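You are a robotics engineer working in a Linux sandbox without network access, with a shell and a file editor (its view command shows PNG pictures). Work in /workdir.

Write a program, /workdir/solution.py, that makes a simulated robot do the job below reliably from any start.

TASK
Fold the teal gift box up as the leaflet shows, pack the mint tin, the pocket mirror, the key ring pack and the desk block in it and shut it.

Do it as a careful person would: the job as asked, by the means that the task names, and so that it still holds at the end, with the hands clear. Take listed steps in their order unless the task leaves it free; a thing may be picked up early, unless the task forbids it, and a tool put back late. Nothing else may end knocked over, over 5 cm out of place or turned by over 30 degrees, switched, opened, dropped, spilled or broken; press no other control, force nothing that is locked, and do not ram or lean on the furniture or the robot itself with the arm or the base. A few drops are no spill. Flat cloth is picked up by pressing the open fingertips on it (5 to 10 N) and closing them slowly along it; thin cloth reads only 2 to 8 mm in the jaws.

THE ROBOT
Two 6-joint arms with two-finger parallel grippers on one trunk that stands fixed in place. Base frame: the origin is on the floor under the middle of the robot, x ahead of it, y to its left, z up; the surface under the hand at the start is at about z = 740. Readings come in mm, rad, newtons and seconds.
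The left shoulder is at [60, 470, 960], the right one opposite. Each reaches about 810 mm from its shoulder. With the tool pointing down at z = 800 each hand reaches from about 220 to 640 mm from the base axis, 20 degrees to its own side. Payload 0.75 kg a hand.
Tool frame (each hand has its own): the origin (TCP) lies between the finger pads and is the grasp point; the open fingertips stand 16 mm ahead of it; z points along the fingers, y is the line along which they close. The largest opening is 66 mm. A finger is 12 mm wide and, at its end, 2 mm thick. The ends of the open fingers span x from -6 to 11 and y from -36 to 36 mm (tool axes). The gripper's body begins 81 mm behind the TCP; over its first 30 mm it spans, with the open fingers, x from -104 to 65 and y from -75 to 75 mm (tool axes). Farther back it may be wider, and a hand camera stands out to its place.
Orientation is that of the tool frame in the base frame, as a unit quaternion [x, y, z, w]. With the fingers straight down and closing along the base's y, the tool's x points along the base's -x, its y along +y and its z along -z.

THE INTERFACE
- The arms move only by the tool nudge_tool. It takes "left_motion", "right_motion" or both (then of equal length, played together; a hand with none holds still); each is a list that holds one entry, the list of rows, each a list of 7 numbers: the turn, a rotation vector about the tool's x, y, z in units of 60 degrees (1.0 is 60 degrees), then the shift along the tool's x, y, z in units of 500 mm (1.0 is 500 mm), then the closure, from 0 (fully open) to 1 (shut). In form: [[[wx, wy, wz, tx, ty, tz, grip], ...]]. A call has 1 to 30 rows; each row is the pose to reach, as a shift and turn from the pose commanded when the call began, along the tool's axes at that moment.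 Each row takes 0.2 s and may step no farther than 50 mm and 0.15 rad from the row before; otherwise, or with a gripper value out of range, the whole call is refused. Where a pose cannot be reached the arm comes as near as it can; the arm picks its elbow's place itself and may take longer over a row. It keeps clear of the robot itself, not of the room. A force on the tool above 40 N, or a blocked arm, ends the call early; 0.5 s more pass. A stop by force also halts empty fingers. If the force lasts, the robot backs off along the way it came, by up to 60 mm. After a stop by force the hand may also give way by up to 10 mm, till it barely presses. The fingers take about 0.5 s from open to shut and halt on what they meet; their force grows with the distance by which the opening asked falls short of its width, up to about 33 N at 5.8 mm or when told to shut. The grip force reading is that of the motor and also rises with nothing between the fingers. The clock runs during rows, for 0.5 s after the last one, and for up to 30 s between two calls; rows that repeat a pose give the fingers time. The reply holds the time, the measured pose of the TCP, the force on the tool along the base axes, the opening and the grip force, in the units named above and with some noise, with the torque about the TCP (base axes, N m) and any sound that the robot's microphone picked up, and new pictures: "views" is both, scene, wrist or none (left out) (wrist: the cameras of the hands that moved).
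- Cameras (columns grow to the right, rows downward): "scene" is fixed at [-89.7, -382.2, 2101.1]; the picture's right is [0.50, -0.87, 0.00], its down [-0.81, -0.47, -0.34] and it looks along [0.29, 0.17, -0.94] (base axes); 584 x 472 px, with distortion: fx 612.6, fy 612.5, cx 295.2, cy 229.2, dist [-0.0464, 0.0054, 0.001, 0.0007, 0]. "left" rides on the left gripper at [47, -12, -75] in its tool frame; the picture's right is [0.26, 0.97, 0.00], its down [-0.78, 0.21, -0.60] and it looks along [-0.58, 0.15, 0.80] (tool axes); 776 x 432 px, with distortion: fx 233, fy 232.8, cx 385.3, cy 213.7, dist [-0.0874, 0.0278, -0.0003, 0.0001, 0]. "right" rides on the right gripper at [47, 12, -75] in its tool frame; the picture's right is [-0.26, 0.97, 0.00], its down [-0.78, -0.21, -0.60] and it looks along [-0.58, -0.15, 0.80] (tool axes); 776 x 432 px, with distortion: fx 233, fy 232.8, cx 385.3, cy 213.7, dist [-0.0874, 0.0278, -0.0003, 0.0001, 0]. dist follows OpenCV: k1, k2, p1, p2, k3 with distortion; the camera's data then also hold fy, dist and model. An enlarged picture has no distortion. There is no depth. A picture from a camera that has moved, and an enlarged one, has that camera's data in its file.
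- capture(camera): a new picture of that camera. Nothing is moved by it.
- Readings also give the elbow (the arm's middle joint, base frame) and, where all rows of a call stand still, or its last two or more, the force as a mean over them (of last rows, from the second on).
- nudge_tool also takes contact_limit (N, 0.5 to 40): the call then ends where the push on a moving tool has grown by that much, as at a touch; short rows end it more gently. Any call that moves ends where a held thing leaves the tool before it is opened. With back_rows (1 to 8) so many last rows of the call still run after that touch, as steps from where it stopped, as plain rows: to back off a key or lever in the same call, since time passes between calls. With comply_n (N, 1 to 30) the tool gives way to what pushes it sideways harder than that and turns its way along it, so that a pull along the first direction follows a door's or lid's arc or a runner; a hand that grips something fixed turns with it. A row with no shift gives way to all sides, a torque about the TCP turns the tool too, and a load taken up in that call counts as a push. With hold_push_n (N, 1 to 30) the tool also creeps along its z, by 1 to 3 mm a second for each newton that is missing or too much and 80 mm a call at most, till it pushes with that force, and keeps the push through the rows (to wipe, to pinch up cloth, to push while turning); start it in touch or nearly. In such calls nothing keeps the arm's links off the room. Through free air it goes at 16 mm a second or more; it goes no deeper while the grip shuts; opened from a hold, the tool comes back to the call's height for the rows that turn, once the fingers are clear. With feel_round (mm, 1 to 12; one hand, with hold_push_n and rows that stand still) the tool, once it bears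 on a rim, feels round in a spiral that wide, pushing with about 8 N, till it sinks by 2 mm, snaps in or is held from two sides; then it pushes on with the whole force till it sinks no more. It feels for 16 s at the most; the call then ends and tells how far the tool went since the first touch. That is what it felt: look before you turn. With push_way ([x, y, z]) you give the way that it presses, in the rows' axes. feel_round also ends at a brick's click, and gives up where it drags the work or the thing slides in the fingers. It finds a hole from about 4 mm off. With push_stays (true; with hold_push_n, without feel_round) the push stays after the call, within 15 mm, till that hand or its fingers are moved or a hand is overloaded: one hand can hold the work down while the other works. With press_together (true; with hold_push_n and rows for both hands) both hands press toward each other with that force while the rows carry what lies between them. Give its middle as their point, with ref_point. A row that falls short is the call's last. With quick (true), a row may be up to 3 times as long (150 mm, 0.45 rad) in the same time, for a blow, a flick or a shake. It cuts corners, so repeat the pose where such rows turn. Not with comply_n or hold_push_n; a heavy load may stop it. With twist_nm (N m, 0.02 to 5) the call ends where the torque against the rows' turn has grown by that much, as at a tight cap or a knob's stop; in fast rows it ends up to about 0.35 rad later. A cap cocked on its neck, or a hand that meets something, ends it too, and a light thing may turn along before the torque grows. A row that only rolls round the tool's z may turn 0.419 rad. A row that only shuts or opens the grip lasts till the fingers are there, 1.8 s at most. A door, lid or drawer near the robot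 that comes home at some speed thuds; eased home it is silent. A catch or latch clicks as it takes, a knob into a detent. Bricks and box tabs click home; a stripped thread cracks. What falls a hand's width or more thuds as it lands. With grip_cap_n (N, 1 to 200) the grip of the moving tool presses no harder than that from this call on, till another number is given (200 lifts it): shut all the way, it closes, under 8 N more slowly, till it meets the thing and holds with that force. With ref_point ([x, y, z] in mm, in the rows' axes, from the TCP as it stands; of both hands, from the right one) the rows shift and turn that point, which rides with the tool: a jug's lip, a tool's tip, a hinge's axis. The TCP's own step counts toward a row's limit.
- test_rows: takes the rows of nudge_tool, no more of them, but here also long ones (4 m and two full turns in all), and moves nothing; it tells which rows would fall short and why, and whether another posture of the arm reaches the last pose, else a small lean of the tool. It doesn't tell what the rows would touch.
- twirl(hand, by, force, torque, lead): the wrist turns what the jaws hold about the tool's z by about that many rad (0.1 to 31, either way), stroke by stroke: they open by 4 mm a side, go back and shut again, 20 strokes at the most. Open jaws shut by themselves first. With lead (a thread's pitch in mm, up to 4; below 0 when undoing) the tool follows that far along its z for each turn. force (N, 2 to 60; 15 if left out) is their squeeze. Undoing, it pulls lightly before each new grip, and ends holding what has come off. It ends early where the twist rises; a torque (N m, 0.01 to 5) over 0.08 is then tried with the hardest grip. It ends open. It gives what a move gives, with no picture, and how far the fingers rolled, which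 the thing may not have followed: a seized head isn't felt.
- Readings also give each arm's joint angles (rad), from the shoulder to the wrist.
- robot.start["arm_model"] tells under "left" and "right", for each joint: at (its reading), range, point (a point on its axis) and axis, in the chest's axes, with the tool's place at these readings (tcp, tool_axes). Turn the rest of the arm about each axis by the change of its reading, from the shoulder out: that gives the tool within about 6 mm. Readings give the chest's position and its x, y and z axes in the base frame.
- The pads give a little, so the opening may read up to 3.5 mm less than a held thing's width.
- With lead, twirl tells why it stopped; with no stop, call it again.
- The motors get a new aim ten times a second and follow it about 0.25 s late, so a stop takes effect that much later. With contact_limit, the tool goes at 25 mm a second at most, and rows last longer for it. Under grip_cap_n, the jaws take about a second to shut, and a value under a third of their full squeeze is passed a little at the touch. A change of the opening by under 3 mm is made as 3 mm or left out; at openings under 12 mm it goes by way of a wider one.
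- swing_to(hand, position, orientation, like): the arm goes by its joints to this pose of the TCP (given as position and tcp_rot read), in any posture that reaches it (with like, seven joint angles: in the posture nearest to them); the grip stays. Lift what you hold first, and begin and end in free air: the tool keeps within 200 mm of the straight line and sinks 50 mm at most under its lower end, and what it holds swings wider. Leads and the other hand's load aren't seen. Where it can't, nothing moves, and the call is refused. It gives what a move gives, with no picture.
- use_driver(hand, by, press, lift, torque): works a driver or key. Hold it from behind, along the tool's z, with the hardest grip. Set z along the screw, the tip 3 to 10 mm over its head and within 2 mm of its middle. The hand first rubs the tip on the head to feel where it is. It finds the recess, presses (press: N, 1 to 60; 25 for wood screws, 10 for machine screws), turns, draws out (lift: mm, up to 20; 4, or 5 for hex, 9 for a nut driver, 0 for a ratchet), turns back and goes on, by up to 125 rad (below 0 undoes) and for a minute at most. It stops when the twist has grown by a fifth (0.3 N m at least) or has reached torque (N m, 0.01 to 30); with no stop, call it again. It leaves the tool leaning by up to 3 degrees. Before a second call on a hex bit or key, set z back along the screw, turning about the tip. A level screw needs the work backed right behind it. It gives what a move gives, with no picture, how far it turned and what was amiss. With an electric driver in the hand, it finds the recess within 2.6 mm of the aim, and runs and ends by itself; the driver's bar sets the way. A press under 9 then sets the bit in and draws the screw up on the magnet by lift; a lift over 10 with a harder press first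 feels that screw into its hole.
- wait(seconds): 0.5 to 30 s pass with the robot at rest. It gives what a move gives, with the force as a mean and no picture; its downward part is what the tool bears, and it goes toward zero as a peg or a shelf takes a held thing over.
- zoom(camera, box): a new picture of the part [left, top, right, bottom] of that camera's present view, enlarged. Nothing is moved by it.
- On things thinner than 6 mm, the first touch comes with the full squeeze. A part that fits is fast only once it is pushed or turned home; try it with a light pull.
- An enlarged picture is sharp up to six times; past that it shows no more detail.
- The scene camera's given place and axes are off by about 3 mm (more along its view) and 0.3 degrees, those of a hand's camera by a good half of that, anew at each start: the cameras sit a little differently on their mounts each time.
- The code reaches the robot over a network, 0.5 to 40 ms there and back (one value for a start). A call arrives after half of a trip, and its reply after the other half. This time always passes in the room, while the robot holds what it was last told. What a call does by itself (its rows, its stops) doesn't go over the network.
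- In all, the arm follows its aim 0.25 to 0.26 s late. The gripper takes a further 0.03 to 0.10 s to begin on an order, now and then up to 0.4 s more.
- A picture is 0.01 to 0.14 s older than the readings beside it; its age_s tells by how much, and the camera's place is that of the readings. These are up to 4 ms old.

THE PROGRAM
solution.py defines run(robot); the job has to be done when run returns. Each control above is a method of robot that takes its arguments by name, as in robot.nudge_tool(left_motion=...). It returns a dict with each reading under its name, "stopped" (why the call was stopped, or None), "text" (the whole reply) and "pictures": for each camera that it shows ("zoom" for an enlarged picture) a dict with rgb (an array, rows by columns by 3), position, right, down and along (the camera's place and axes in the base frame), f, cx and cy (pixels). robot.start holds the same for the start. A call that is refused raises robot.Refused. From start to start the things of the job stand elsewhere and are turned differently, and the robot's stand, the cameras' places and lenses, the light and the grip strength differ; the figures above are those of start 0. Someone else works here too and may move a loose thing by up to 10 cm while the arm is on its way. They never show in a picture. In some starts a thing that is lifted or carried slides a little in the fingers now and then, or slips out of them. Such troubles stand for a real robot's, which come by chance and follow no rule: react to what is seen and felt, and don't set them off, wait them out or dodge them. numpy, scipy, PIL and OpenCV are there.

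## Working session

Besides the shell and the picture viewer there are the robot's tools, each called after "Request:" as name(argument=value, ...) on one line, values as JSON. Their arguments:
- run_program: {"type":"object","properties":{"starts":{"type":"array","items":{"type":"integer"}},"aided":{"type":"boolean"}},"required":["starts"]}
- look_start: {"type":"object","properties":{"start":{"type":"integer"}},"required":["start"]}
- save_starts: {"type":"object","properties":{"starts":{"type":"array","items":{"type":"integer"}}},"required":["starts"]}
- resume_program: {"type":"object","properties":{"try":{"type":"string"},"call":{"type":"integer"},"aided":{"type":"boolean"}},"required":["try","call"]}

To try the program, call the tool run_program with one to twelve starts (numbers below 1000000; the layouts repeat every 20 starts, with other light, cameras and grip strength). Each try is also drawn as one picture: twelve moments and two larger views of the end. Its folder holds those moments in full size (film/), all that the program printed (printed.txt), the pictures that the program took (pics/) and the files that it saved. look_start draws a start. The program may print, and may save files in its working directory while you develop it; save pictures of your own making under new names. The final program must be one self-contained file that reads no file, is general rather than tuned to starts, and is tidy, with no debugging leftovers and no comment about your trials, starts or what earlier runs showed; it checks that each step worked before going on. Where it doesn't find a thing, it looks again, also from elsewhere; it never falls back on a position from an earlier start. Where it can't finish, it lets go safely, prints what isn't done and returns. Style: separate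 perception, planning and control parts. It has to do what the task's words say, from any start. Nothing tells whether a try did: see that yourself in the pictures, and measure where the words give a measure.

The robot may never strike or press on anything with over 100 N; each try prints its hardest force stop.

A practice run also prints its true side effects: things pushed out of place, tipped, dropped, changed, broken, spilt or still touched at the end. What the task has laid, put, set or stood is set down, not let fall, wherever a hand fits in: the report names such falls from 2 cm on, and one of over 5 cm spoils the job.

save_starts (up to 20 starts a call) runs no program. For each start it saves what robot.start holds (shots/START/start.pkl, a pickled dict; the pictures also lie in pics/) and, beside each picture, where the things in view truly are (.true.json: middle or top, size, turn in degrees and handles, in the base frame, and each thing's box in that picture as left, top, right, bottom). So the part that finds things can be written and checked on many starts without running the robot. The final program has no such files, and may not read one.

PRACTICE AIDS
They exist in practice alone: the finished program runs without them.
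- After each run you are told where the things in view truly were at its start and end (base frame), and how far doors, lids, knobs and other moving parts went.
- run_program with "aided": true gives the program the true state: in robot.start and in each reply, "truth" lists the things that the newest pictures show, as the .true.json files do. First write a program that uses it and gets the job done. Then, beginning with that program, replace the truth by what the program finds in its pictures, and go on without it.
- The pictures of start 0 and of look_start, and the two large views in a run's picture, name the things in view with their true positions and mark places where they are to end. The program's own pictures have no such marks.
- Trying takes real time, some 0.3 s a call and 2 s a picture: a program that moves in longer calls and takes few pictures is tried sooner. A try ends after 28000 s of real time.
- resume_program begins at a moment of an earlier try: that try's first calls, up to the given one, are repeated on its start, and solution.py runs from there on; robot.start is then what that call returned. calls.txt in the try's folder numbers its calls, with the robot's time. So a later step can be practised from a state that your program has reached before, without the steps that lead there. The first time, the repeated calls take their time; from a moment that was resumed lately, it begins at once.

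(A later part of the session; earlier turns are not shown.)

```bash
cd /workdir; cat src/35_items.py; sed -n 1,74p src/40_planning.py; sed -n 170,577p src/40_planning.py
```

```text
# ============================================================================
# Perception: the items
#
# Glare washes their colours out, so they are told by the outlines of their
# tops. An item's frame has x across its narrow way.
# ============================================================================

Item = namedtuple('Item', 'width length spin slot')
Sight = namedtuple('Sight', 'score x y yaw')
ITEMS = {'pocket mirror': Item(56, 56, 30, (-33, 22)),
         'desk block': Item(46, 46, 90, (39, 26)),
         'mint tin': Item(44, 59, 180, (-39, -47)),
         'key ring pack': Item(42, 70, 180, (39, -43))}
ITEM_BOTTOM, ITEM_TOP = TABLE + 3.5, TABLE + 20
DIRECTIONS = 18
CLEARLY_SEEN, FAINTLY_SEEN = 0.4, 0.29


def item_outline(item):
    """Points on the four sides of an item's top, and the headings of their normals."""
    shares = np.linspace(-0.42, 0.42, 10)
    if item.spin < 90:
        normals = 90 * (np.arange(4)[:, None] + shares)
        return item.width / 2 * np.exp(1j * np.radians(normals)), normals
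    across, along = item.width / 2 + 1j * item.length * shares, item.width * shares + 0.5j * item.length
    return np.array([across, along, -across, -along]), np.repeat([[0], [90], [0], [90]], len(shares), 1)


def finger_mask(view):
    """The dark parts of a hand camera's picture that reach its lower edge."""
    dark = cv2.morphologyEx((view.colours.max(2) < 75).astype(np.uint8), cv2.MORPH_OPEN, np.ones((5, 5)))
    labels = cv2.connectedComponents(dark)[1]
    fingers = np.isin(labels, labels[-1][labels[-1] > 0]).astype(np.uint8)
    return cv2.dilate(fingers, np.ones((7, 7)))


def edge_maps(view, grid, pitch):
    """How clear an edge runs across each direction at the grid's points, and which of them show."""
    pixels = view.pixels(grid)
    shown = sample(1 - finger_mask(view).astype(np.float32), pixels) > 0.99
    shown = cv2.erode(shown.astype(np.uint8), np.ones((3, 3))) > 0
    top = cv2.GaussianBlur(sample(view.colours, pixels), (0, 0), 0.7)
    dy, dx = np.gradient(top, pitch, axis=(0, 1))
    xx, xy, yy = ((a * b).mean(2) for a, b in ((dx, dx), (dx, dy), (dy, dy)))
    maps = []
    for angle in np.arange(DIRECTIONS) * 180 / DIRECTIONS:
        power = np.abs(xx * cos(angle) ** 2 + xy * sin(2 * angle) + yy * sin(angle) ** 2)
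        strength = np.sqrt(power)
        maps.append(np.where(shown, strength / (strength + 3) * (power / (xx + yy + 0.3)) ** 4, 0.3))
    return np.array(maps, np.float32), shown


def outline_scores(maps, item, yaws, pitch, margin):
    """For each yaw and place, how well an item's outline lies on edges; its weakest side counts most."""
    points, normals = item_outline(item)
    size = maps.shape[1] - 2 * margin
    scores = []
    for yaw in yaws:
        turned = points * np.exp(1j * math.radians(yaw)) / pitch
        columns, rows = (np.rint(part).astype(int) + margin for part in (turned.real, turned.imag))
        layers = np.rint((normals + yaw) * DIRECTIONS / 180).astype(int) % DIRECTIONS
        sides = np.array([sum(maps[layer, row:row + size, column:column + size]
                              for layer, row, column in zip(*side))
                          for side in zip(layers, rows, columns)]) / points.shape[1]
        scores.append(0.6 * sides.mean(0) + 0.4 * sides.min(0))
    return np.array(scores)


def item_candidates(views, name, centre, reach, pitch, yaws=None):
    """The best few places for an item within reach of a point, best first."""
    item = ITEMS[name]
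    if yaws is None:
        yaws = np.arange(0, item.spin, 5) if item.spin >= 90 else [0]
    count, margin = int(reach / pitch), math.ceil(42 / pitch)
    grid = table_grid([centre[0], centre[1], ITEM_TOP], count + margin, pitch)
    leeway = np.ones((2 * round(2.6 / pitch) + 1,) * 2) if len(views) > 1 else np.ones((1, 1))
    total, weights = 0, 1e-3
    for view in views:
        maps, shown = edge_maps(view, grid, pitch)
        scores = outline_scores(maps, item, yaws, pitch, margin)
        weight = cv2.blur(shown.astype(np.float32), (int(60 / pitch),) * 2)[margin:-margin, margin:-margin] ** 4
        total += weight * np.array([0.9 * cv2.dilate(score, leeway) + 0.1 * score for score in scores])
        weights += weight
    best, places = (total / weights).max(0), grid[margin:-margin, margin:-margin]
    sights = []
    for _ in range(4):
        row, column = np.unravel_index(best.argmax(), best.shape)
        sights.append(Sight(best[row, column], *places[row, column, :2], yaws[total[:, row, column].argmax()]))
        best[norm(places - places[row, column], axis=-1) < 35] = 0
    return sights


def find_items(views, centre, reach):
    """The likeliest places of all items together, of which no two may overlap."""
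    def merit(sights):
        crowded = sum(math.dist(a[1:3], b[1:3]) < 40 for a, b in itertools.combinations(sights, 2))
        return sum(sight.score for sight in sights) - crowded

    candidates = [item_candidates(views, name, centre, reach, 2.0) for name in ITEMS]
    return dict(zip(ITEMS, max(itertools.product(*candidates), key=merit)))


def find_item_near(view, name, sight, reach=16):
    """An item's exact place from close by."""
    yaws = sight.yaw + np.arange(-14, 15, 2) if ITEMS[name].spin >= 90 else [0]
    return item_candidates([view], name, sight[1:3], reach, 1.0, yaws)[0]


# ============================================================================
# Perception: the robot's own errors
# ============================================================================

Sighting = namedtuple('Sighting', 'side joints mount eye weight')


def sight_blank(box, view):
    """Where a hand's camera truly is, from its picture of the flat blank; None if unclear."""
    apparent = locate(box, [view], reach=60, swing=10)
    view = moved(view, box.frame @ inv(apparent) @ view.eye)
    fit = refine(box, [view], np.full(3 + len(FOLDS), 0.001), (30, 20, 14, 10, 7, 5, 4, 3, 2, 2))
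    if fit.matches[0] < 45:
        return None
    covariance = fit.covariance[-6:, -6:] + np.diag(np.repeat([0.5, 0.12], 3) ** 2)
    return fit.eyes[0], np.linalg.cholesky(inv(covariance)).T


def calibrate(chains, sightings, centre):
    """Each arm's joint offsets and camera mount, and the scene camera's error on the table."""
    sigma = np.r_[np.tile([0.04] * 6 + [1.5] * 3 + [0.004] * 3, len(chains)), 8, 8, 0.5]

    def unpack(values):
        arms = {side: (part[:6], twist(part[6:])) for side, part in zip(chains, values[:-3].reshape(-1, 12))}
        return arms, shifted(about(centre, turn(UP, values[-1])), [*values[-3:-1], 0])

    def misses(values):
        arms, scene = unpack(values)
        result = [values / sigma]
        for side, joints, mount, eye, weight in sightings:
            read = chains[side].forward(joints + arms[side][0]) @ mount @ arms[side][1]
            seen = scene @ eye
            swing = np.degrees(to_rotvec(read[:3, :3] @ seen[:3, :3].T))
            result.append(weight @ np.r_[(read - seen)[:3, 3], swing])
        return np.concatenate(result)

    return unpack(least_squares(misses, np.zeros(len(sigma)), x_scale=sigma, loss='soft_l1', f_scale=3).x)

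# ============================================================================
# Planning
#
# A plan is a list of steps. Each gives the tool's true pose, the opening to
# ask for, and the force and torque that the tool is to put on the work.
# ============================================================================

MAX_OPENING = 66.0
FINGERTIP = 16.0
TRAVEL_HEIGHT = 130.0
SHOULDERS = {'left': np.array([60.0, 470.0, 960.0]), 'right': np.array([60.0, -470.0, 960.0])}

Step = namedtuple('Step', 'tool opening wrench rows', defaults=(None, np.zeros(6), 1))


def tool_axes(closing, toward=X, lean=0.0):
    """Fingers down and closing along one direction, then the hand leant toward another."""
    closing = unit([closing[0], closing[1], 0])
    upright = np.stack([np.cross(UP, closing), closing, -UP], 1)
    return turn(np.cross(UP, toward), lean) @ upright


def fingertip(point, rotation, opening=None, push=(0, 0, 0), aside=0.0, rows=1):
    """The step that puts a fingertip, so far aside of the tool's axis, at a point."""
    lever = rotation @ [0, aside, FINGERTIP]
    wrench = np.r_[push, np.cross(lever, push) / 1000]
    return Step(pose(point - lever, rotation), opening, wrench, rows)


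def reaching_axes(side, *points):
    """The natural orientation for pressing at these points, leant as the reach needs."""
    spans = [(point - SHOULDERS[side]) * [1, 1, 0] for point in points]
    span = max(spans, key=norm)
    lean = math.degrees(math.asin(np.clip((norm(span) - 565) / 216, 0, 0.65)))
    return tool_axes(np.cross(UP, span), -span, lean)


def parking_pose(side):
    sign = 1 if side == 'left' else -1
    return pose([300, sign * 330, TABLE + 240], tool_axes(turn(UP, -sign * 30) @ Y))


class Slide:
    """Steps that press a spot of the box and slide it from one pose to another."""
    PRESS = 9.0

    def __init__(self, side, start, goal, spot):
        self.path = [apply(blend(start, goal, share), [*spot, CARD]) for share in (0, 0.3, 0.6, 1)]
        self.rotation = reaching_axes(side, *self.path)
        self.down = -self.PRESS * UP
        self.pull = self.down + 0.4 * self.PRESS * unit(self.path[-1] - self.path[0] + 1e-6)
        self.end = self.path[-1]

    def above(self):
        return fingertip(self.path[0] + 75 * UP, self.rotation, 0)

    def touch(self):
        return [fingertip(self.path[0] + 4 * UP, self.rotation),
                fingertip(self.path[0], self.rotation, push=self.down, rows=3)]

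    def draw(self):
        return [fingertip(point, self.rotation, push=self.pull) for point in self.path + [self.end]]

    def make_up(self, moved):
        """Aim past the end by as much as the hand has trailed."""
        self.end = self.end + (self.path[-1] - self.path[0] - moved) * [1, 1, 0]

    def finish(self):
        return [fingertip(self.end, self.rotation, push=self.pull, rows=3),
                fingertip(self.end + 8 * UP, self.rotation, rows=2),
                fingertip(self.end + 75 * UP, self.rotation)]


        return ([step._replace(opening=min(step.opening + 8, MAX_OPENING)) for step in steps]
                + [self.above(0, 10, rows=2), self.above(5, rows=2), self.above(75)])


class Carry:
    """Steps that take a standing wall by its faces and slide the box to a pose."""

    def __init__(self, box, name, goal, sign):
        crease, outward = box.crease(name)
        rotation = tool_axes(sign * outward, outward, 90 - box.angles[name])
        self.grasp = fingertip(crease - 20 * rotation[:, 2], rotation).tool
        self.path = [blend(box.frame, goal, share) @ inv(box.frame) @ self.grasp
                     for share in (0.25, 0.5, 0.75, 1)]

    @staticmethod
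    def over(tool):
        return shifted(tool, -55 * tool[:3, 2])

    def take(self):
        return [Step(self.grasp), Step(self.grasp, 0, rows=3), Step(self.grasp, rows=2)]

    def draw(self):
        return [Step(tool) for tool in self.path] + [Step(self.path[-1], rows=2)]

    def leave(self):
        return [Step(self.path[-1], 34, rows=3), Step(self.over(self.path[-1]))]


class EarStroke:
    """Steps that swing an ear inward with one hand.

    The inner fingertip pins the box where the ear is to end, and the outer
    finger closes toward it along an arc about the ear's crease. The hand leans
    more and more away from the side wall on the way.
    """
    PRESS = 24.0

    def __init__(self, box, name, sign):
        self.hinge, self.along = box.crease(name)
        self.inward = -box.crease(PANELS[name].parent)[1]
        self.sign = sign
        angle = box.angles[name]
        self.start = angle - (29 if angle < 0 else 27 if angle < 66 else 22)
        self.end, *self.leans = (104, 0, 0) if angle < 35 else (139, 0, 18) if angle < 66 else (150, 12, 30)
        self.radius = min(31.5 / sin((self.end + 4 - self.start) / 2), 42)
        self.pin = self.on_arc(self.end + 4, self.radius + 3)

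    def on_arc(self, angle, radius):
        point = self.hinge + radius * (cos(angle) * self.along + sin(angle) * self.inward)
        return np.array([point[0], point[1], TABLE + CARD])

    def step(self, angle, height=0.0, press=0.0, rows=1):
        share = (angle - self.start) / (self.end - self.start)
        outer = self.on_arc(angle, self.radius + 6 * share - 3)
        outward, width = unit(outer - self.pin), min(norm(outer - self.pin), MAX_OPENING)
        away = unit(((outer + self.pin) / 2 - self.hinge) * [1, 1, 0])
        lean = np.interp(share, [0, 0.8], self.leans)
        rotation = turn(np.cross(UP, away), lean) @ tool_axes(self.sign * outward, -outward, 3)
        return fingertip(self.pin + (height + 6 * sin(lean)) * UP, rotation, width, -press * UP,
                         -self.sign * (width / 2 + 1), rows)

    def sweep(self, start, end, press):
        count = math.ceil(abs(end - start) / 10)
        return [self.step(angle, 0, press) for angle in np.linspace(start, end, count + 1)[1:]]

    def swing_in(self):
        return ([self.step(self.start, 5, rows=5), self.step(self.start, 0, self.PRESS, rows=3)]
                + self.sweep(self.start, self.end - 7, self.PRESS))

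    def swing_back(self):
        free = max(springback(self.end) - 20, self.start)
        return (self.sweep(self.end - 7, free, self.PRESS)
                + [self.step(free, 5, rows=2), self.step(free, 70)])


class EarPush:
    """Steps that push an ear far in with the closed fingers, while the other hand holds the box."""
    RADIUS, HEIGHT = 44.0, 24.0

    def __init__(self, box, name, sign, end):
        self.hinge, self.along = box.crease(name)
        self.inward = -box.crease(PANELS[name].parent)[1]
        behind = unit((self.along + self.inward) * [1, 1, 0])
        self.rotation = tool_axes(sign * behind, behind, 21)
        self.start, self.end = box.angles[name] - 30, end

    def step(self, angle, height=0.0, force=0.0, rows=1):
        point = self.hinge + self.RADIUS * (cos(angle) * self.along + sin(angle) * self.inward)
        point[2] = TABLE + self.HEIGHT + height
        push = force * (cos(angle) * self.inward - sin(angle) * self.along)
        return fingertip(point, self.rotation, 0, push, rows=rows)

    def push(self):
        return [self.step(self.start, rows=3)] + [
            self.step(angle, force=np.interp(angle, [80, self.end], [0, 3]), rows=2)
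            for angle in np.linspace(self.start, self.end, 7)[1:]]

    def leave(self):
        return [self.step(angle, rows=2) for angle in (130, 105, 80)] + [self.step(75, 70)]


class Press:
    """Steps that press down on a point with the closed fingers."""

    def __init__(self, origin, rotation, force):
        self.origin, self.rotation, self.force = origin, rotation, force

    def above(self, height=85, press=0.0, rows=1):
        return fingertip(self.origin + height * UP, self.rotation, 0, -press * UP, rows=rows)

    def press(self, brace=np.zeros(3), rows=1):
        return fingertip(self.origin, self.rotation, push=brace - self.force * UP, rows=rows)

    def leave(self):
        return [self.above(4, rows=4), self.above()]


def hold_from_behind(box):
    back = box.direction(Y)
    return Press(box.point(30, 45, CARD + 2.5), tool_axes(np.cross(back, UP), back, 25), 24)


def hold_from_front(box):
    point = box.point(15, -35, CARD + 2)
    toward = (SHOULDERS['left'] - point) * [1, 1, 0]
    return Press(point, tool_axes(box.direction(-Y), toward, 23), 24)


def press_ridge(box, aside, force, rows=3, height=0.0):
    """The closed fingers press on top of the doubled front wall, a little against their lean."""
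    toward = box.direction(unit([-0.55, 1, 0]))
    return fingertip(box.point(-83, aside - 98.5, 55 - force / 12 + height),
                     tool_axes(box.direction([1, 0.5, 0]), toward, 21), 0,
                     -force * (UP + 0.1 * toward), rows=rows)


class FrontWall:
    """Steps that raise the front wall and roll the inner wall over the ears.

    The outer finger holds the front wall and the inner fingertip guides the
    inner wall. Their places are given as (out from the crease, up from the table).
    """
    LEAN, GRIP = 38.0, 38.0

    def __init__(self, box, along=0.0):
        crease, self.outward = box.crease('front wall')
        self.origin = crease - CARD / 2 * UP + along * box.direction(X)
        self.rest = box.angles['front wall']

    def step(self, outer, lean, width, push=(0, 0), opening=None, rows=1):
        rotation = tool_axes(self.outward, self.outward, lean)
        point = self.origin + outer[0] * self.outward + outer[1] * UP
        return fingertip(point, rotation, width if opening is None else opening,
                         push[0] * self.outward + push[1] * UP, width / 2, rows)

    def under(self, angle, rows=1):
        """The outer fingertip under the wall at this angle, with the push that it takes."""
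        force = 0.13 * max(angle - max(self.rest, springback(angle)), 0)
        return self.step((self.GRIP * cos(angle) + 1.5, self.GRIP * sin(angle) + 1), self.LEAN,
                         MAX_OPENING, (-force * sin(angle), force * cos(angle)), rows=rows)

    def entry(self, distance):
        """The outer fingertip just outside the wall, drawn back along the tool."""
        start = (66, 1) if self.rest < 20 else (52 * cos(self.rest - 15), 52 * sin(self.rest - 15))
        return self.step((start[0] + distance * sin(self.LEAN), start[1] + distance * cos(self.LEAN)),
                         self.LEAN, MAX_OPENING)

    def scoop(self):
        if self.rest >= 20:
            return [self.under(self.rest, rows=3)]
        return [self.step((68, 1), self.LEAN, MAX_OPENING, (0, -4), rows=2),
                self.step((50, 1), self.LEAN, MAX_OPENING, (-3, -2), rows=4),
                self.step((45, 6), self.LEAN, MAX_OPENING, (-3, 2), rows=3)]

    def raise_wall(self):
        angles = (20, 35, 50, 65, 77, 86)
        return [self.under(angle, rows=4) for angle in angles if angle > self.rest]

    def lower_wall(self):
        self.rest = springback(86)
        return [self.under(angle, rows=2) for angle in (75, 60, 45)] + [self.entry(0), self.entry(70)]

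    def bend_in(self):
        """The inner finger rises over the inner wall's edge and lays that wall level,
        while the outer one slides down the front wall."""
        return [self.step((3, 42), 50, MAX_OPENING, (-4, 0), rows=4),
                self.step((3, 33), 48, 60, (-5, -2), rows=4),
                self.step((3, 20), 43, 57, (-6, -5), rows=5),
                self.step((2, 20), 42, 57, (-9, 0), rows=2)]

    def roll_over(self):
        """Close on both walls equally far from their ridge, so that neither fingertip has to slide."""
        steps, outer = [], np.array([1.5, 20])
        for spread in (80, 68, 56, 44, 32, 20):
            top = np.interp(spread, [20, 90], [30, 12])
            hinge = np.array([-6.4 * sin(top), 51.6 + 6.4 * cos(top)])
            span = outer - hinge + [37 * sin(spread) + 1.4 * cos(spread), 37 * cos(spread) - 1.4 * sin(spread)]
            steps.append(self.step(outer, -heading(span), norm(span), (-9, 0), rows=4))
        return steps

    def squeeze(self, height, press=0.0):
        return [self.step((1.5, height), 0, 9.4, (0, -press), 0, rows=4)] * 2

    def leave(self, height):
        """Open so wide that the walls are free even if they spring apart."""
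        return [self.step((1.5, height), 0, 9.4, opening=0, rows=4),
                self.step((36, 24), 0, MAX_OPENING, rows=5), self.overhead()]

    def overhead(self):
        return self.step((36, 110), 0, MAX_OPENING)

    def backstop(self, distance=0.0, away=0.0, force=0.0):
        """The closed fingers stand before the finished wall, so that the box cannot slide."""
        outer = 4 + away + distance * sin(self.LEAN), 40 + distance * cos(self.LEAN)
        return self.step(outer, self.LEAN, 0, (-force, 0))

    def tucking(self, place, force=0.0):
        return self.step(place, 28, 0, (-force, 0), rows=3)

    def tuck(self, depth):
        """The side of the closed fingers pushes the edge of the lid's flap in over the wall.

        On a level path the flap bears the lid up against the other hand, which keeps the box from sliding.
        """
        return [self.tucking((26, 46)), self.tucking((26, 68)), self.tucking((4, 66), 1),
                self.tucking((-depth, 63), 3), self.tucking((-depth, 63), 3)]

    def guide_down(self, depth):
        return [self.tucking((2 - depth, 62), 3), self.tucking((-9.5, 62), 2)]

    def back_to_wall(self):
        return [self.tucking((14, 68)), self.tucking((14, 42)), self.backstop()]


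class LidLift:
    """Steps that take the lid by its flap and raise it to an angle, which creases it and the back wall."""

    def __init__(self, box, sign, top):
        self.box, self.top = box, top
        self.flap = Carry(box, 'lid flap', box.frame, sign)
        self.held = inv(box.panel_frames()['lid flap']) @ self.flap.grasp

    def at(self, total):
        frames = self.box.panel_frames(**{'back wall': 0.42 * total, 'lid': 0.58 * total})
        return Step(frames['lid flap'] @ self.held, rows=2)

    def up(self):
        return [self.at(total) for total in (3, *np.linspace(8, self.top, 10)) if total > self.box.lid_angle]

    def down(self):
        steps = [self.at(share * self.top) for share in (0.88, 0.76, 0.64, 0.53, 0.43)]
        return steps + [Step(steps[-1].tool, 40, rows=3), Step(self.flap.over(steps[-1].tool))]


class LidSweep:
    """Steps that push the lid up and over with one fingertip behind it.

    Each row of the course gives the lid's angle to the table, the back wall's
    share of it, the tip's distance from the lid's crease, the lean and the force.
    """

    def __init__(self, box, sign, course):
        self.box, self.sign, self.course = box, sign, np.transpose(course)
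        self.back, self.first = box.direction(Y), box.lid_angle

    def at(self, total, off=0.0, force=None, rows=1):
        wall, along, lean, push = (np.interp(total, self.course[0], column) for column in self.course[1:])
        panel = PANELS['lid']
        frame = self.box.panel_frames(**{'back wall': wall, 'lid': total - wall})['lid']
        edge = apply(frame, panel.crease + panel.width * Y - CARD / 2 * UP)
        slope = max(total, 111 - lean) if along > panel.width / 2 else total
        normal = cos(slope) * UP - sin(slope) * self.back
        down = -cos(slope) * self.back - sin(slope) * UP
        point = edge + (panel.width - along) * down - (off + 2) * normal
        point[2] = max(point[2], TABLE + 5)
        return fingertip(point, tool_axes(self.sign * self.back, self.back, lean), 0,
                         (push if force is None else force) * normal, rows=rows)

    def enter(self):
        return [self.at(self.first, 22, 0), self.at(self.first, 8, 0, rows=2)]

    def sweep(self, start, end, off=0.0, stride=4.0):
        count = max(math.ceil(abs(end - start) / stride), 1)
        return [self.at(total, off) for total in np.linspace(start, end, count + 1)[1:]]


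def raising_sweep(box, sign):
    return LidSweep(box, sign, [(box.lid_angle, box.angles['back wall'], 160, 45, 0),
                                (40, 18, 160, 45, 0.4), (98, 54, 160, 33, 1.4)])


def shutting_sweep(box, sign):
    """The wings clear the ears only if the back wall leads, so the tip starts close to it."""
    wall, lid = box.angles['back wall'], box.angles['lid']
    course = [(153, 91, 46, 34, 6), (163, 91, 115, 26, 3), (180, 91, 115, 20, 3)]
    if box.lid_angle < 145:
        upright = np.clip(98 + lid, box.lid_angle + 2, 149)
        course = [(box.lid_angle, wall, 28, 52, 1), (upright, 90, 34, 46, 5)] + course
    return LidSweep(box, sign, course)


class BackWallPush:
    """Steps that slide the closed fingers in under the raised lid and push the back wall up.

    The gripper's body lifts the lid out of the way until the fingertip meets the wall.
    """
    LEAN, RADIUS = 50.0, 41.0

    def __init__(self, box, sign):
        self.origin, self.back = box.crease('back wall')
        self.rotation = tool_axes(sign * self.back, self.back, self.LEAN)

    def step(self, out, up, push=(0, 0, 0), rows=1):
        return fingertip(self.origin + out * self.back + up * UP, self.rotation, 0, push, rows=rows)

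    def under(self, angle, force, rows):
        normal = cos(angle) * UP - sin(angle) * self.back
        return self.step(self.RADIUS * cos(angle) + 3 * sin(angle), self.RADIUS * sin(angle) - 3 * cos(angle),
                         force * normal, rows)

    def entry(self, height):
        return self.step(225, height)

    def push(self):
        return [self.entry(15), self.step(120, 14, rows=5), self.step(60, 12, -2 * self.back, rows=6)] + [
            self.under(angle, 0.06 * angle, 3) for angle in (20, 35, 50, 65, 78, 90)]

    def ease_off(self):
        return [self.under(angle, 0, 2) for angle in (75, 55, 35)]


def away_from_lid(box, tool):
    """A pose straight behind the given one that is clear of the lid."""
    crease, back = box.crease('back wall')
    return shifted(tool, 8 * UP + max(235 - (tool[:3, 3] - crease) @ back, 0) * back)


class Transfer:
    """Steps that take an item across its narrow way and set it down in its slot in the box.

    The hand leans toward the box's front for the reach, with its camera on the low side.
    """
    HOVER = 78.0

    def __init__(self, box, name, sight, spin, lean):
        self.item, self.lean = ITEMS[name], lean
        self.source = pose([sight.x, sight.y, ITEM_BOTTOM], turn(UP, sight.yaw + spin))
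        self.slot = pose(box.point(*self.item.slot), box.frame[:3, :3] @ turn(UP, 180))

    def step(self, frame, height=0.0, opening=None, rows=1, short=0.0):
        across, along = frame[:3, 0], frame[:3, 1]
        point = frame[:3, 3] + (short - 7 * sin(self.lean)) * along + (3 + 7 * sin(self.lean) + height) * UP
        return fingertip(point, tool_axes(across, along, self.lean), opening, rows=rows)

    def hover(self):
        return self.step(self.source, self.HOVER, MAX_OPENING)

    def descend(self):
        return [self.step(self.source, 26, rows=2), self.step(self.source, 26)]

    def take(self):
        return [self.step(self.source, rows=4), self.step(self.source), self.step(self.source, 0, 0),
                self.step(self.source, rows=6)]

    def lift(self):
        return [self.step(self.source, 68, rows=5)]

    def before_slot(self):
        """Over the front of the box, where the hand is well clear of the lid."""
        return self.step(self.slot, 72, rows=3, short=self.item.slot[1] + 47)

    def lower(self):
        return [self.step(self.slot, 50, rows=2), self.step(self.slot, 24, rows=2), self.step(self.slot, 24)]

    def set_down(self):
        return [self.step(self.slot, 5, rows=2), self.step(self.slot, -1, rows=3)]

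    def leave(self):
        opening = min(self.item.width + 9, MAX_OPENING)
        return [self.step(self.slot, 0, opening), self.step(self.slot, rows=3),
                self.step(self.slot, 40, rows=3), self.before_slot()]


def calibration_poses(side, box):
    """Poses from which a hand's camera sees the flat blank in different ways."""
    sign = 1 if side == 'right' else -1
    middle = min(box.frame[1, 3], -60) if side == 'right' else max(box.frame[1, 3] + 110, -20)
    places = [(330, 0, 150, 0, 0, 0), (300, 120, 130, 0, 0, 60), (400, 40, 120, 30, 90, 90),
              (320, 110, 220, 15, 180, 20), (390, -10, 100, 25, 60, 10), (300, 0, 110, 25, 90, 50)]
    if side == 'right':
        places += [(340, 250, 100, 0, 0, 80), (400, 270, 100, 0, 0, 0)]
    return [pose([x, middle - sign * aside, TABLE + height],
                 tool_axes(turn(UP, sign * yaw) @ Y, turn(UP, sign * toward) @ -X, lean))
            for x, aside, height, lean, toward, yaw in places]


def survey_poses(wide):
    """Poses from which the left camera looks over the table's left half."""
    places = [(330, 150, 0), (440, 160, 0), (400, 210, -70)]
    if wide:
        places += [(470, 280, 0), (360, 290, 0), (340, 20, 0), (450, 60, 0)]
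    return [pose([x, y, TABLE + 190], tool_axes(turn(UP, yaw) @ Y)) for x, y, yaw in places]


def overlooking_pose(box):
    """The pose from which the left camera sees into the box over its front wall."""
    front = box.direction(-Y)
    return fingertip(box.point(0, -55, 165), tool_axes(np.cross(front, UP), front, 14)).tool
```

```bash
cd /workdir; sed -n 326,388p src/60_job.py; python3 -m pyflakes --version 2>/dev/null
```

```text
        self.rig.move(right=stroke.roll_back(roll, springback(90 + roll) - 88 - slack), pace=45)

    def fold_over(self, stroke, angle):
        self.rig.move(right=[stroke.above(70), stroke.above(56, rows=2)])
        self.rig.trim('right')
        self.rig.move(right=[stroke.above(8)])
        self.rig.touch_down('right', stroke)
        self.rig.move(right=stroke.fold(angle), pace=45, grip_cap_n=200)
        self.rig.wait(8)
        self.rig.move(right=stroke.come_back(angle), pace=45)

    def fold_side(self, hand, station, along):
        ears = [{f'{hand} {end} ear': float(angle) for end in ('front', 'back')} for angle in range(-50, 3, 2)]
        self.fold_flap([hand + ' side'], 86, station, [angles_of(hand + ' side', 0, 104), ears], along)

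    def fold_far_side(self):
        self.fold_side('left', self.clear_of_tray(FAR_SIDE), 0)

    def fold_near_side(self):
        self.fold_side('right', self.clear_of_tray(NEAR_SIDE), -65)

    def fold_ears(self):
        for name, goal in (('right front ear', 79), ('left front ear', 79),
                           ('left back ear', 62), ('right back ear', 62)):
            self.fold_ear(name, goal)

    def fold_ear(self, name, goal):
        def stroke_for(sign):
            return EarStroke(self.box, name, sign)

        strokes = 0
        for _ in attempts(12, f'the {name} does not fold in'):
            with self.guard('right'):
                self.bring_to(self.clear_of_tray(EARS))
                sign = self.choose('right', (1, -1), lambda sign: stroke_for(sign).swing_in())
                stroke = stroke_for(sign)
                self.rig.travel('right', stroke.step(stroke.start, 75).tool, MAX_OPENING, height=90)
                self.look('right', angles_of(name, -60, 110 if strokes else -10))
                if self.box.angles[name] >= goal - 5 * max(strokes - 2, 0):
                    return
                stroke = stroke_for(sign)
                self.rig.move(right=[stroke.step(stroke.start, 65)] * 2)
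                self.rig.move(right=stroke.swing_in(), grip_cap_n=15)
                self.rig.wait(4)
                self.rig.move(right=stroke.swing_back())
                self.box.angles[name] = springback(stroke.end)
                strokes += 1

    # ---- the front wall ----

    def look_at_front(self):
        self.look('left', FRONT_SETTINGS, angles_of('left side', 72, 96), angles_of('right side', 72, 96))

    def get_under_front(self, station, along):
        """Hold the base with the right hand and bring the left one down before the front wall."""
        self.bring_to(station)
        self.rig.travel('right', hold_from_behind(self.box).above().tool, 0, height=90)
        self.look('right')
        hold = self.hold_down('right', hold_from_behind(self.box))
        self.rig.travel('left', FrontWall(self.box, along).entry(90).tool, MAX_OPENING)
        self.look_at_front()
        plan = FrontWall(self.box, along)
        self.rig.move(left=[plan.entry(70), plan.entry(8), plan.entry(8)], grip_cap_n=200)
```

```bash
cd /workdir; cat src/*.py > solution.py; python3 -m py_compile solution.py && rm -rf dev/keep/src_078 && cp -r src dev/keep/src_078 && cp solution.py dev/keep/solution_078.py; grep -n "open(\|truth\|harness\|pickle" solution.py; md5sum solution.py
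```

```text
5e78aab36e7ff2129f796d68081142b1  solution.py
```

Request:
run_program(starts=[142,148,152,153,154,155,156,157,158,159,160,161], aided=false)

```text
start 142: the program ran to its end; ended at 1647 s after 743 calls; force stops 0; side effects: none; picture: runs/078_start142/film.png
truly, at the start (base frame, mm): teal gift box middle [350.0, -127.0, 741.0], turned 167.0 degrees; mint tin middle [372.0, 222.0, 752.0], turned -30.0 degrees; teal gift box inside top [350.0, -129.0, 743.0], turned 167.0 degrees; pocket mirror middle [496.0, 267.0, 752.0], turned -13.0 degrees; key ring pack middle [425.0, 309.0, 752.0], turned -36.0 degrees; desk block middle [440.0, 179.0, 752.0], turned -37.0 degrees; teal gift box front wall middle [378.0, -3.0, 741.0], turned to -0.0 degrees (shut 90.0, open 0.0); teal gift box right side middle [231.0, -100.0, 741.0], turned to 0.0 degrees (shut 90.0, open 0.0); teal gift box wall top middle [385.0, 24.0, 741.0], turned to -0.0 degrees (shut 90.0, open 0.0); teal gift box right front ear middle [260.0, 24.0, 741.0], turned to -0.0 degrees (shut 90.0, open 0.0); teal gift box left side middle [469.0, -154.0, 741.0], turned to 0.0 degrees (shut 90.0, open 0.0); teal gift box inner wall middle [391.0, 51.0, 741.0], turned to 0.0 degrees (shut 90.0, open 0.0); teal gift box back wall middle [322.0, -251.0, 741.0], turned to -0.0 degrees (shut 90.0, open 0.0); teal gift box left front ear middle [497.0, -30.0, 741.0], turned to -0.0 degrees (shut 90.0, open 0.0); teal gift box right back ear middle [203.0, -223.0, 741.0], turned to 0.0 degrees (shut 90.0, open 0.0); order tray middle [434.0, 244.0, 744.0], turned -33.0 degrees
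truly, at the end (base frame, mm): teal gift box middle [326.0, -127.0, 741.0], turned -170.0 degrees; teal gift box inside top [326.0, -129.0, 743.0], turned -170.0 degrees; teal gift box right back ear middle [274.0, -235.0, 767.0], turned to 91.6 degrees (shut 90.0, open 0.0); teal gift box back wall middle [343.0, -229.0, 767.0], turned to 87.8 degrees (shut 90.0, open 0.0); teal gift box lid middle [327.0, -134.0, 788.0], turned to 94.1 degrees (shut 90.0, open 0.0); order tray middle [435.0, 242.0, 744.0], turned -33.0 degrees; teal gift box right lid wing middle [237.0, -147.0, 768.0], turned to 94.4 degrees (shut 90.0, open 0.0); teal gift box right side middle [230.0, -144.0, 767.0], turned to 89.7 degrees (shut 90.0, open 0.0); teal gift box left lid wing middle [417.0, -116.0, 768.0], turned to 89.2 degrees (shut 90.0, open 0.0); teal gift box left side middle [421.0, -111.0, 767.0], turned to 89.7 degrees (shut 90.0, open 0.0); white printed t-shirt middle [486.0, 516.0, 764.0], its own corners (two of the hem, then the upper outer ends) [[479.0, 545.0, 741.0], [467.0, 523.0, 741.0], [509.0, 466.0, 741.0], [406.0, 532.0, 747.0]], the middle of its top edge [547.0, 516.0, 750.0], 23% lying open; teal gift box wall top middle [309.0, -30.0, 791.0], turned to 90.9 degrees (shut 90.0, open 0.0); teal gift box right front ear middle [243.0, -42.0, 767.0], turned to 89.6 degrees (shut 90.0, open 0.0); teal gift box lid flap middle [310.0, -39.0, 764.0], turned to 85.7 degrees (shut 90.0, open 0.0); teal gift box inner wall middle [310.0, -34.0, 767.0], turned to 88.3 degrees (shut 90.0, open 0.0); teal gift box front wall middle [308.0, -27.0, 767.0], turned to 89.4 degrees (shut 90.0, open 0.0)
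truly, parts that move: teal gift box front wall turns from 90 (shut) to 0 (open) degrees: -0 at the start, -0.1 to 90.6 on the way, 89.4 at the end; teal gift box right side turns from 90 (shut) to 0 (open) degrees: 0 at the start, 0 to 156 on the way, 89.7 at the end; teal gift box wall top turns from 90 (shut) to 0 (open) degrees: -0 at the start, -0.3 to 94.8 on the way, 90.9 at the end; teal gift box right front ear turns from 90 (shut) to 0 (open) degrees: -0 at the start, -63 to 146.2 on the way, 89.6 at the end; teal gift box left side turns from 90 (shut) to 0 (open) degrees: 0 at the start, 0 to 152.1 on the way, 89.7 at the end; teal gift box inner wall turns from 90 (shut) to 0 (open) degrees: 0 at the start, 0 to 125.9 on the way, 88.3 at the end; teal gift box back wall turns from 90 (shut) to 0 (open) degrees: -0 at the start, -2.5 to 90.6 on the way, 87.8 at the end; teal gift box left front ear turns from 90 (shut) to 0 (open) degrees: -0 at the start, -49.5 to 133.6 on the way, 89.6 at the end
The box is folded, packed and shut.

start 148: the program ran to its end; ended at 1649 s after 759 calls; force stops 0; side effects: none; picture: runs/078_start148/film.png
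truly, at the start (base frame, mm): teal gift box middle [359.0, -234.0, 741.0], turned 151.0 degrees; mint tin middle [393.0, 227.0, 752.0], turned -140.0 degrees; teal gift box inside top [358.0, -235.0, 743.0], turned 151.0 degrees; pocket mirror middle [393.0, 96.0, 752.0], turned -123.0 degrees; key ring pack middle [457.0, 147.0, 752.0], turned -146.0 degrees; desk block middle [330.0, 179.0, 752.0], turned -147.0 degrees; teal gift box right side middle [253.0, -174.0, 741.0], turned to 0.0 degrees (shut 90.0, open 0.0); teal gift box right front ear middle [316.0, -63.0, 741.0], turned to -0.0 degrees (shut 90.0, open 0.0); teal gift box front wall middle [421.0, -123.0, 741.0], turned to -0.0 degrees (shut 90.0, open 0.0); teal gift box wall top middle [435.0, -98.0, 741.0], turned to -0.0 degrees (shut 90.0, open 0.0); teal gift box inner wall middle [449.0, -74.0, 741.0], turned to 0.0 degrees (shut 90.0, open 0.0); teal gift box right back ear middle [192.0, -284.0, 741.0], turned to 0.0 degrees (shut 90.0, open 0.0); teal gift box back wall middle [297.0, -344.0, 741.0], turned to -0.0 degrees (shut 90.0, open 0.0); teal gift box left side middle [465.0, -293.0, 741.0], turned to 0.0 degrees (shut 90.0, open 0.0); teal gift box left front ear middle [528.0, -182.0, 741.0], turned to -0.0 degrees (shut 90.0, open 0.0); order tray middle [393.0, 162.0, 744.0], turned -143.0 degrees
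truly, at the end (base frame, mm): teal gift box middle [337.0, -123.0, 741.0], turned -168.0 degrees; teal gift box inside top [338.0, -125.0, 743.0], turned -168.0 degrees; teal gift box right back ear middle [290.0, -232.0, 767.0], turned to 92.2 degrees (shut 90.0, open 0.0); teal gift box back wall middle [358.0, -224.0, 767.0], turned to 87.9 degrees (shut 90.0, open 0.0); white printed t-shirt middle [436.0, 415.0, 764.0], its own corners (two of the hem, then the upper outer ends) [[429.0, 445.0, 741.0], [417.0, 423.0, 741.0], [460.0, 366.0, 741.0], [356.0, 431.0, 747.0]], the middle of its top edge [497.0, 416.0, 750.0], 23% lying open; teal gift box lid middle [339.0, -130.0, 788.0], turned to 94.1 degrees (shut 90.0, open 0.0); teal gift box right lid wing middle [249.0, -146.0, 768.0], turned to 92.5 degrees (shut 90.0, open 0.0); teal gift box right side middle [243.0, -143.0, 767.0], turned to 89.7 degrees (shut 90.0, open 0.0); order tray middle [398.0, 151.0, 744.0], turned -143.0 degrees; teal gift box left lid wing middle [427.0, -109.0, 768.0], turned to 93.9 degrees (shut 90.0, open 0.0); teal gift box left side middle [432.0, -104.0, 767.0], turned to 89.6 degrees (shut 90.0, open 0.0); teal gift box wall top middle [317.0, -27.0, 791.0], turned to 91.1 degrees (shut 90.0, open 0.0); teal gift box right front ear middle [251.0, -40.0, 767.0], turned to 89.6 degrees (shut 90.0, open 0.0); teal gift box lid flap middle [319.0, -35.0, 764.0], turned to 85.7 degrees (shut 90.0, open 0.0); teal gift box inner wall middle [318.0, -30.0, 767.0], turned to 88.0 degrees (shut 90.0, open 0.0); teal gift box front wall middle [317.0, -23.0, 767.0], turned to 89.4 degrees (shut 90.0, open 0.0)
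truly, parts that move: teal gift box right side turns from 90 (shut) to 0 (open) degrees: 0 at the start, 0 to 148.4 on the way, 89.7 at the end; teal gift box right front ear turns from 90 (shut) to 0 (open) degrees: -0 at the start, -33.4 to 137.9 on the way, 89.6 at the end; teal gift box front wall turns from 90 (shut) to 0 (open) degrees: -0 at the start, -0.1 to 90.8 on the way, 89.4 at the end; teal gift box wall top turns from 90 (shut) to 0 (open) degrees: -0 at the start, -0.1 to 94.7 on the way, 91.1 at the end; teal gift box inner wall turns from 90 (shut) to 0 (open) degrees: 0 at the start, 0 to 120.9 on the way, 88 at the end; teal gift box right back ear turns from 90 (shut) to 0 (open) degrees: 0 at the start, -33.3 to 161.6 on the way, 92.2 at the end; teal gift box back wall turns from 90 (shut) to 0 (open) degrees: -0 at the start, -0.5 to 90.6 on the way, 87.9 at the end; teal gift box left side turns from 90 (shut) to 0 (open) degrees: 0 at the start, 0 to 150.6 on the way, 89.6 at the end
The box is folded, packed and shut.

start 152: the program ran to its end; ended at 1623 s after 753 calls; force stops 2, the hardest at 40 N; side effects: none; picture: runs/078_start152/film.png
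truly, at the start (base frame, mm): teal gift box middle [363.0, -277.0, 741.0], turned 180.0 degrees; mint tin middle [422.0, 84.0, 752.0], turned 98.0 degrees; teal gift box inside top [363.0, -278.0, 743.0], turned 180.0 degrees; pocket mirror middle [312.0, 155.0, 752.0], turned 115.0 degrees; key ring pack middle [320.0, 74.0, 752.0], turned 92.0 degrees; desk block middle [415.0, 164.0, 752.0], turned 91.0 degrees; teal gift box left side middle [484.0, -277.0, 741.0], turned to 0.0 degrees (shut 90.0, open 0.0); teal gift box left front ear middle [484.0, -149.0, 741.0], turned to -0.0 degrees (shut 90.0, open 0.0); teal gift box front wall middle [363.0, -150.0, 741.0], turned to -0.0 degrees (shut 90.0, open 0.0); gift box leaflet middle [654.0, -271.0, 873.0], turned -95.0 degrees; teal gift box wall top middle [363.0, -121.0, 741.0], turned to -0.0 degrees (shut 90.0, open 0.0); teal gift box inner wall middle [363.0, -93.0, 741.0], turned to 0.0 degrees (shut 90.0, open 0.0); order tray middle [367.0, 120.0, 744.0], turned 95.0 degrees; teal gift box left back ear middle [484.0, -403.0, 741.0], turned to 0.0 degrees (shut 90.0, open 0.0); teal gift box back wall middle [362.0, -403.0, 741.0], turned to -0.0 degrees (shut 90.0, open 0.0); teal gift box right side middle [241.0, -276.0, 741.0], turned to 0.0 degrees (shut 90.0, open 0.0)
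truly, at the end (base frame, mm): teal gift box middle [330.0, -126.0, 741.0], turned -171.0 degrees; teal gift box inside top [331.0, -128.0, 743.0], turned -171.0 degrees; teal gift box right back ear middle [278.0, -233.0, 767.0], turned to 92.1 degrees (shut 90.0, open 0.0); teal gift box back wall middle [347.0, -227.0, 767.0], turned to 87.9 degrees (shut 90.0, open 0.0); white printed t-shirt middle [436.0, 365.0, 764.0], its own corners (two of the hem, then the upper outer ends) [[429.0, 395.0, 741.0], [417.0, 373.0, 741.0], [460.0, 316.0, 741.0], [356.0, 381.0, 747.0]], the middle of its top edge [497.0, 366.0, 750.0], 23% lying open; teal gift box lid middle [331.0, -133.0, 788.0], turned to 94.1 degrees (shut 90.0, open 0.0); teal gift box right lid wing middle [242.0, -145.0, 768.0], turned to 94.2 degrees (shut 90.0, open 0.0); teal gift box right side middle [235.0, -142.0, 767.0], turned to 89.7 degrees (shut 90.0, open 0.0); teal gift box left lid wing middle [422.0, -115.0, 768.0], turned to 90.0 degrees (shut 90.0, open 0.0); order tray middle [368.0, 111.0, 744.0], turned 94.0 degrees; teal gift box left side middle [426.0, -110.0, 767.0], turned to 89.7 degrees (shut 90.0, open 0.0); teal gift box wall top middle [314.0, -29.0, 791.0], turned to 91.3 degrees (shut 90.0, open 0.0); teal gift box right front ear middle [248.0, -40.0, 767.0], turned to 89.6 degrees (shut 90.0, open 0.0); teal gift box lid flap middle [315.0, -37.0, 764.0], turned to 85.7 degrees (shut 90.0, open 0.0); teal gift box inner wall middle [315.0, -33.0, 767.0], turned to 87.9 degrees (shut 90.0, open 0.0); teal gift box front wall middle [314.0, -26.0, 767.0], turned to 89.4 degrees (shut 90.0, open 0.0)
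truly, parts that move: teal gift box left side turns from 90 (shut) to 0 (open) degrees: 0 at the start, 0 to 149.4 on the way, 89.7 at the end; teal gift box left front ear turns from 90 (shut) to 0 (open) degrees: -0 at the start, -38.9 to 136.2 on the way, 89.6 at the end; teal gift box front wall turns from 90 (shut) to 0 (open) degrees: -0 at the start, -0.1 to 90.5 on the way, 89.4 at the end; teal gift box wall top turns from 90 (shut) to 0 (open) degrees: -0 at the start, -0.6 to 93.7 on the way, 91.3 at the end; teal gift box inner wall turns from 90 (shut) to 0 (open) degrees: 0 at the start, 0 to 123.9 on the way, 87.9 at the end; teal gift box left back ear turns from 90 (shut) to 0 (open) degrees: 0 at the start, -38.9 to 160.8 on the way, 92 at the end; teal gift box back wall turns from 90 (shut) to 0 (open) degrees: -0 at the start, -0.9 to 90.6 on the way, 87.9 at the end; teal gift box right side turns from 90 (shut) to 0 (open) degrees: 0 at the start, 0 to 150.1 on the way, 89.7 at the end
The box is folded, packed and shut.

start 153: the program ran to its end; ended at 1808 s after 867 calls; force stops 0; side effects: none; picture: runs/078_start153/film.png
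truly, at the start (base frame, mm): teal gift box middle [417.0, -102.0, 741.0], turned 159.0 degrees; mint tin middle [398.0, 260.0, 752.0], turned -87.0 degrees; teal gift box inside top [416.0, -104.0, 743.0], turned 159.0 degrees; pocket mirror middle [502.0, 180.0, 752.0], turned -70.0 degrees; key ring pack middle [500.0, 262.0, 752.0], turned -93.0 degrees; desk block middle [398.0, 180.0, 752.0], turned -94.0 degrees; teal gift box right side middle [303.0, -59.0, 741.0], turned to 0.0 degrees (shut 90.0, open 0.0); teal gift box right back ear middle [259.0, -177.0, 741.0], turned to 0.0 degrees (shut 90.0, open 0.0); teal gift box right front ear middle [349.0, 60.0, 741.0], turned to -0.0 degrees (shut 90.0, open 0.0); order tray middle [450.0, 220.0, 744.0], turned -90.0 degrees; teal gift box back wall middle [372.0, -220.0, 741.0], turned to -0.0 degrees (shut 90.0, open 0.0); teal gift box front wall middle [462.0, 17.0, 741.0], turned to -0.0 degrees (shut 90.0, open 0.0); teal gift box wall top middle [472.0, 43.0, 741.0], turned to -0.0 degrees (shut 90.0, open 0.0); teal gift box inner wall middle [482.0, 69.0, 741.0], turned to 0.0 degrees (shut 90.0, open 0.0); teal gift box right lid wing middle [223.0, -298.0, 741.0], turned to 0.0 degrees (shut 90.0, open 0.0); teal gift box left side middle [531.0, -145.0, 741.0], turned to 0.0 degrees (shut 90.0, open 0.0)
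truly, at the end (base frame, mm): teal gift box middle [326.0, -123.0, 741.0], turned -169.0 degrees; teal gift box inside top [326.0, -125.0, 743.0], turned -169.0 degrees; teal gift box back wall middle [345.0, -224.0, 767.0], turned to 87.8 degrees (shut 90.0, open 0.0); teal gift box lid middle [327.0, -130.0, 788.0], turned to 94.1 degrees (shut 90.0, open 0.0); teal gift box right lid wing middle [238.0, -144.0, 768.0], turned to 95.7 degrees (shut 90.0, open 0.0); teal gift box right side middle [231.0, -141.0, 767.0], turned to 89.6 degrees (shut 90.0, open 0.0); order tray middle [449.0, 222.0, 744.0], turned -90.0 degrees; teal gift box left lid wing middle [416.0, -110.0, 768.0], turned to 91.3 degrees (shut 90.0, open 0.0); teal gift box left side middle [421.0, -105.0, 767.0], turned to 89.6 degrees (shut 90.0, open 0.0); teal gift box wall top middle [307.0, -26.0, 792.0], turned to 90.0 degrees (shut 90.0, open 0.0); teal gift box right front ear middle [241.0, -39.0, 767.0], turned to 89.6 degrees (shut 90.0, open 0.0); teal gift box lid flap middle [309.0, -34.0, 764.0], turned to 85.7 degrees (shut 90.0, open 0.0); teal gift box inner wall middle [308.0, -30.0, 767.0], turned to 89.2 degrees (shut 90.0, open 0.0); teal gift box front wall middle [307.0, -23.0, 767.0], turned to 89.4 degrees (shut 90.0, open 0.0); white printed t-shirt middle [536.0, 516.0, 764.0], its own corners (two of the hem, then the upper outer ends) [[529.0, 545.0, 741.0], [517.0, 523.0, 741.0], [559.0, 466.0, 741.0], [456.0, 532.0, 747.0]], the middle of its top edge [597.0, 516.0, 750.0], 23% lying open
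truly, parts that move: teal gift box right side turns from 90 (shut) to 0 (open) degrees: 0 at the start, 0 to 150.3 on the way, 89.6 at the end; teal gift box right back ear turns from 90 (shut) to 0 (open) degrees: 0 at the start, -46.4 to 160 on the way, 89.6 at the end; teal gift box right front ear turns from 90 (shut) to 0 (open) degrees: -0 at the start, -45.9 to 145.6 on the way, 89.6 at the end; teal gift box back wall turns from 90 (shut) to 0 (open) degrees: -0 at the start, -1.1 to 90.5 on the way, 87.8 at the end; teal gift box front wall turns from 90 (shut) to 0 (open) degrees: -0 at the start, -0.4 to 90.6 on the way, 89.4 at the end; teal gift box wall top turns from 90 (shut) to 0 (open) degrees: -0 at the start, -1.2 to 92.4 on the way, 90 at the end; teal gift box inner wall turns from 90 (shut) to 0 (open) degrees: 0 at the start, 0 to 123.9 on the way, 89.2 at the end; teal gift box right lid wing turns from 90 (shut) to 0 (open) degrees: 0 at the start, 0 to 161.6 on the way, 95.7 at the end
The box is folded, packed and shut.

start 154: the program ran to its end; ended at 1502 s after 759 calls; force stops 1, the hardest at 41 N; side effects: none; picture: runs/078_start154/film.png
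truly, at the start (base frame, mm): teal gift box middle [384.0, -36.0, 741.0], turned -177.0 degrees; mint tin middle [348.0, 310.0, 752.0], turned -87.0 degrees; teal gift box inside top [384.0, -38.0, 743.0], turned -177.0 degrees; pocket mirror middle [452.0, 230.0, 752.0], turned -70.0 degrees; key ring pack middle [450.0, 312.0, 752.0], turned -93.0 degrees; desk block middle [348.0, 230.0, 752.0], turned -94.0 degrees; teal gift box front wall middle [379.0, 91.0, 741.0], turned to -0.0 degrees (shut 90.0, open 0.0); teal gift box right side middle [263.0, -41.0, 741.0], turned to 0.0 degrees (shut 90.0, open 0.0); teal gift box wall top middle [377.0, 119.0, 741.0], turned to -0.0 degrees (shut 90.0, open 0.0); teal gift box right front ear middle [257.0, 86.0, 741.0], turned to -0.0 degrees (shut 90.0, open 0.0); teal gift box inner wall middle [376.0, 147.0, 741.0], turned to 0.0 degrees (shut 90.0, open 0.0); teal gift box left side middle [506.0, -30.0, 741.0], turned to 0.0 degrees (shut 90.0, open 0.0); teal gift box back wall middle [390.0, -163.0, 741.0], turned to -0.0 degrees (shut 90.0, open 0.0); teal gift box left front ear middle [500.0, 97.0, 741.0], turned to -0.0 degrees (shut 90.0, open 0.0); teal gift box right back ear middle [269.0, -167.0, 741.0], turned to 0.0 degrees (shut 90.0, open 0.0); order tray middle [400.0, 270.0, 744.0], turned -90.0 degrees
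truly, at the end (base frame, mm): teal gift box middle [324.0, -118.0, 742.0], turned -170.0 degrees; mint tin middle [348.0, 310.0, 752.0], turned -87.0 degrees; teal gift box inside top [324.0, -119.0, 743.0], turned -170.0 degrees; pocket mirror middle [452.0, 230.0, 752.0], turned -70.0 degrees; key ring pack middle [450.0, 312.0, 752.0], turned -93.0 degrees; desk block middle [348.0, 230.0, 752.0], turned -94.0 degrees; teal gift box wall top middle [308.0, -20.0, 792.0], turned to 88.4 degrees (shut 90.0, open 0.0); teal gift box right back ear middle [273.0, -233.0, 767.0], turned to 75.5 degrees (shut 90.0, open 0.0); teal gift box front wall middle [307.0, -17.0, 767.0], turned to 89.4 degrees (shut 90.0, open 0.0); teal gift box right side middle [229.0, -134.0, 767.0], turned to 89.3 degrees (shut 90.0, open 0.0); teal gift box back wall middle [345.0, -243.0, 741.0], turned to -0.0 degrees (shut 90.0, open 0.0); teal gift box right lid wing middle [277.0, -381.0, 761.0], turned to 94.6 degrees (shut 90.0, open 0.0); teal gift box left side middle [420.0, -101.0, 767.0], turned to 89.2 degrees (shut 90.0, open 0.0); teal gift box left back ear middle [411.0, -212.0, 767.0], turned to 71.2 degrees (shut 90.0, open 0.0); teal gift box lid middle [366.0, -362.0, 741.0], turned to -0.0 degrees (shut 90.0, open 0.0); teal gift box left lid wing middle [456.0, -350.0, 761.0], turned to 91.5 degrees (shut 90.0, open 0.0)
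truly, parts that move: teal gift box front wall turns from 90 (shut) to 0 (open) degrees: -0 at the start, -0.1 to 90.8 on the way, 89.4 at the end; teal gift box right side turns from 90 (shut) to 0 (open) degrees: 0 at the start, 0 to 149.8 on the way, 89.3 at the end; teal gift box wall top turns from 90 (shut) to 0 (open) degrees: -0 at the start, -0.2 to 91.5 on the way, 88.4 at the end; teal gift box right front ear turns from 90 (shut) to 0 (open) degrees: -0 at the start, -41.1 to 135.6 on the way, 89.6 at the end; teal gift box inner wall turns from 90 (shut) to 0 (open) degrees: 0 at the start, 0 to 123.7 on the way, 90.8 at the end; teal gift box left side turns from 90 (shut) to 0 (open) degrees: 0 at the start, 0 to 148.8 on the way, 89.2 at the end; teal gift box back wall turns from 90 (shut) to 0 (open) degrees: -0 at the start, -1.2 to 0.3 on the way, -0 at the end; teal gift box left front ear turns from 90 (shut) to 0 (open) degrees: -0 at the start, -30.3 to 136.1 on the way, 89.6 at the end
Stopped: the back wall does not come up. Not done: raising the back wall, packing the items, shutting the lid

start 155: the program ran to its end; ended at 1650 s after 768 calls; force stops 0; side effects: none; picture: runs/078_start155/film.png
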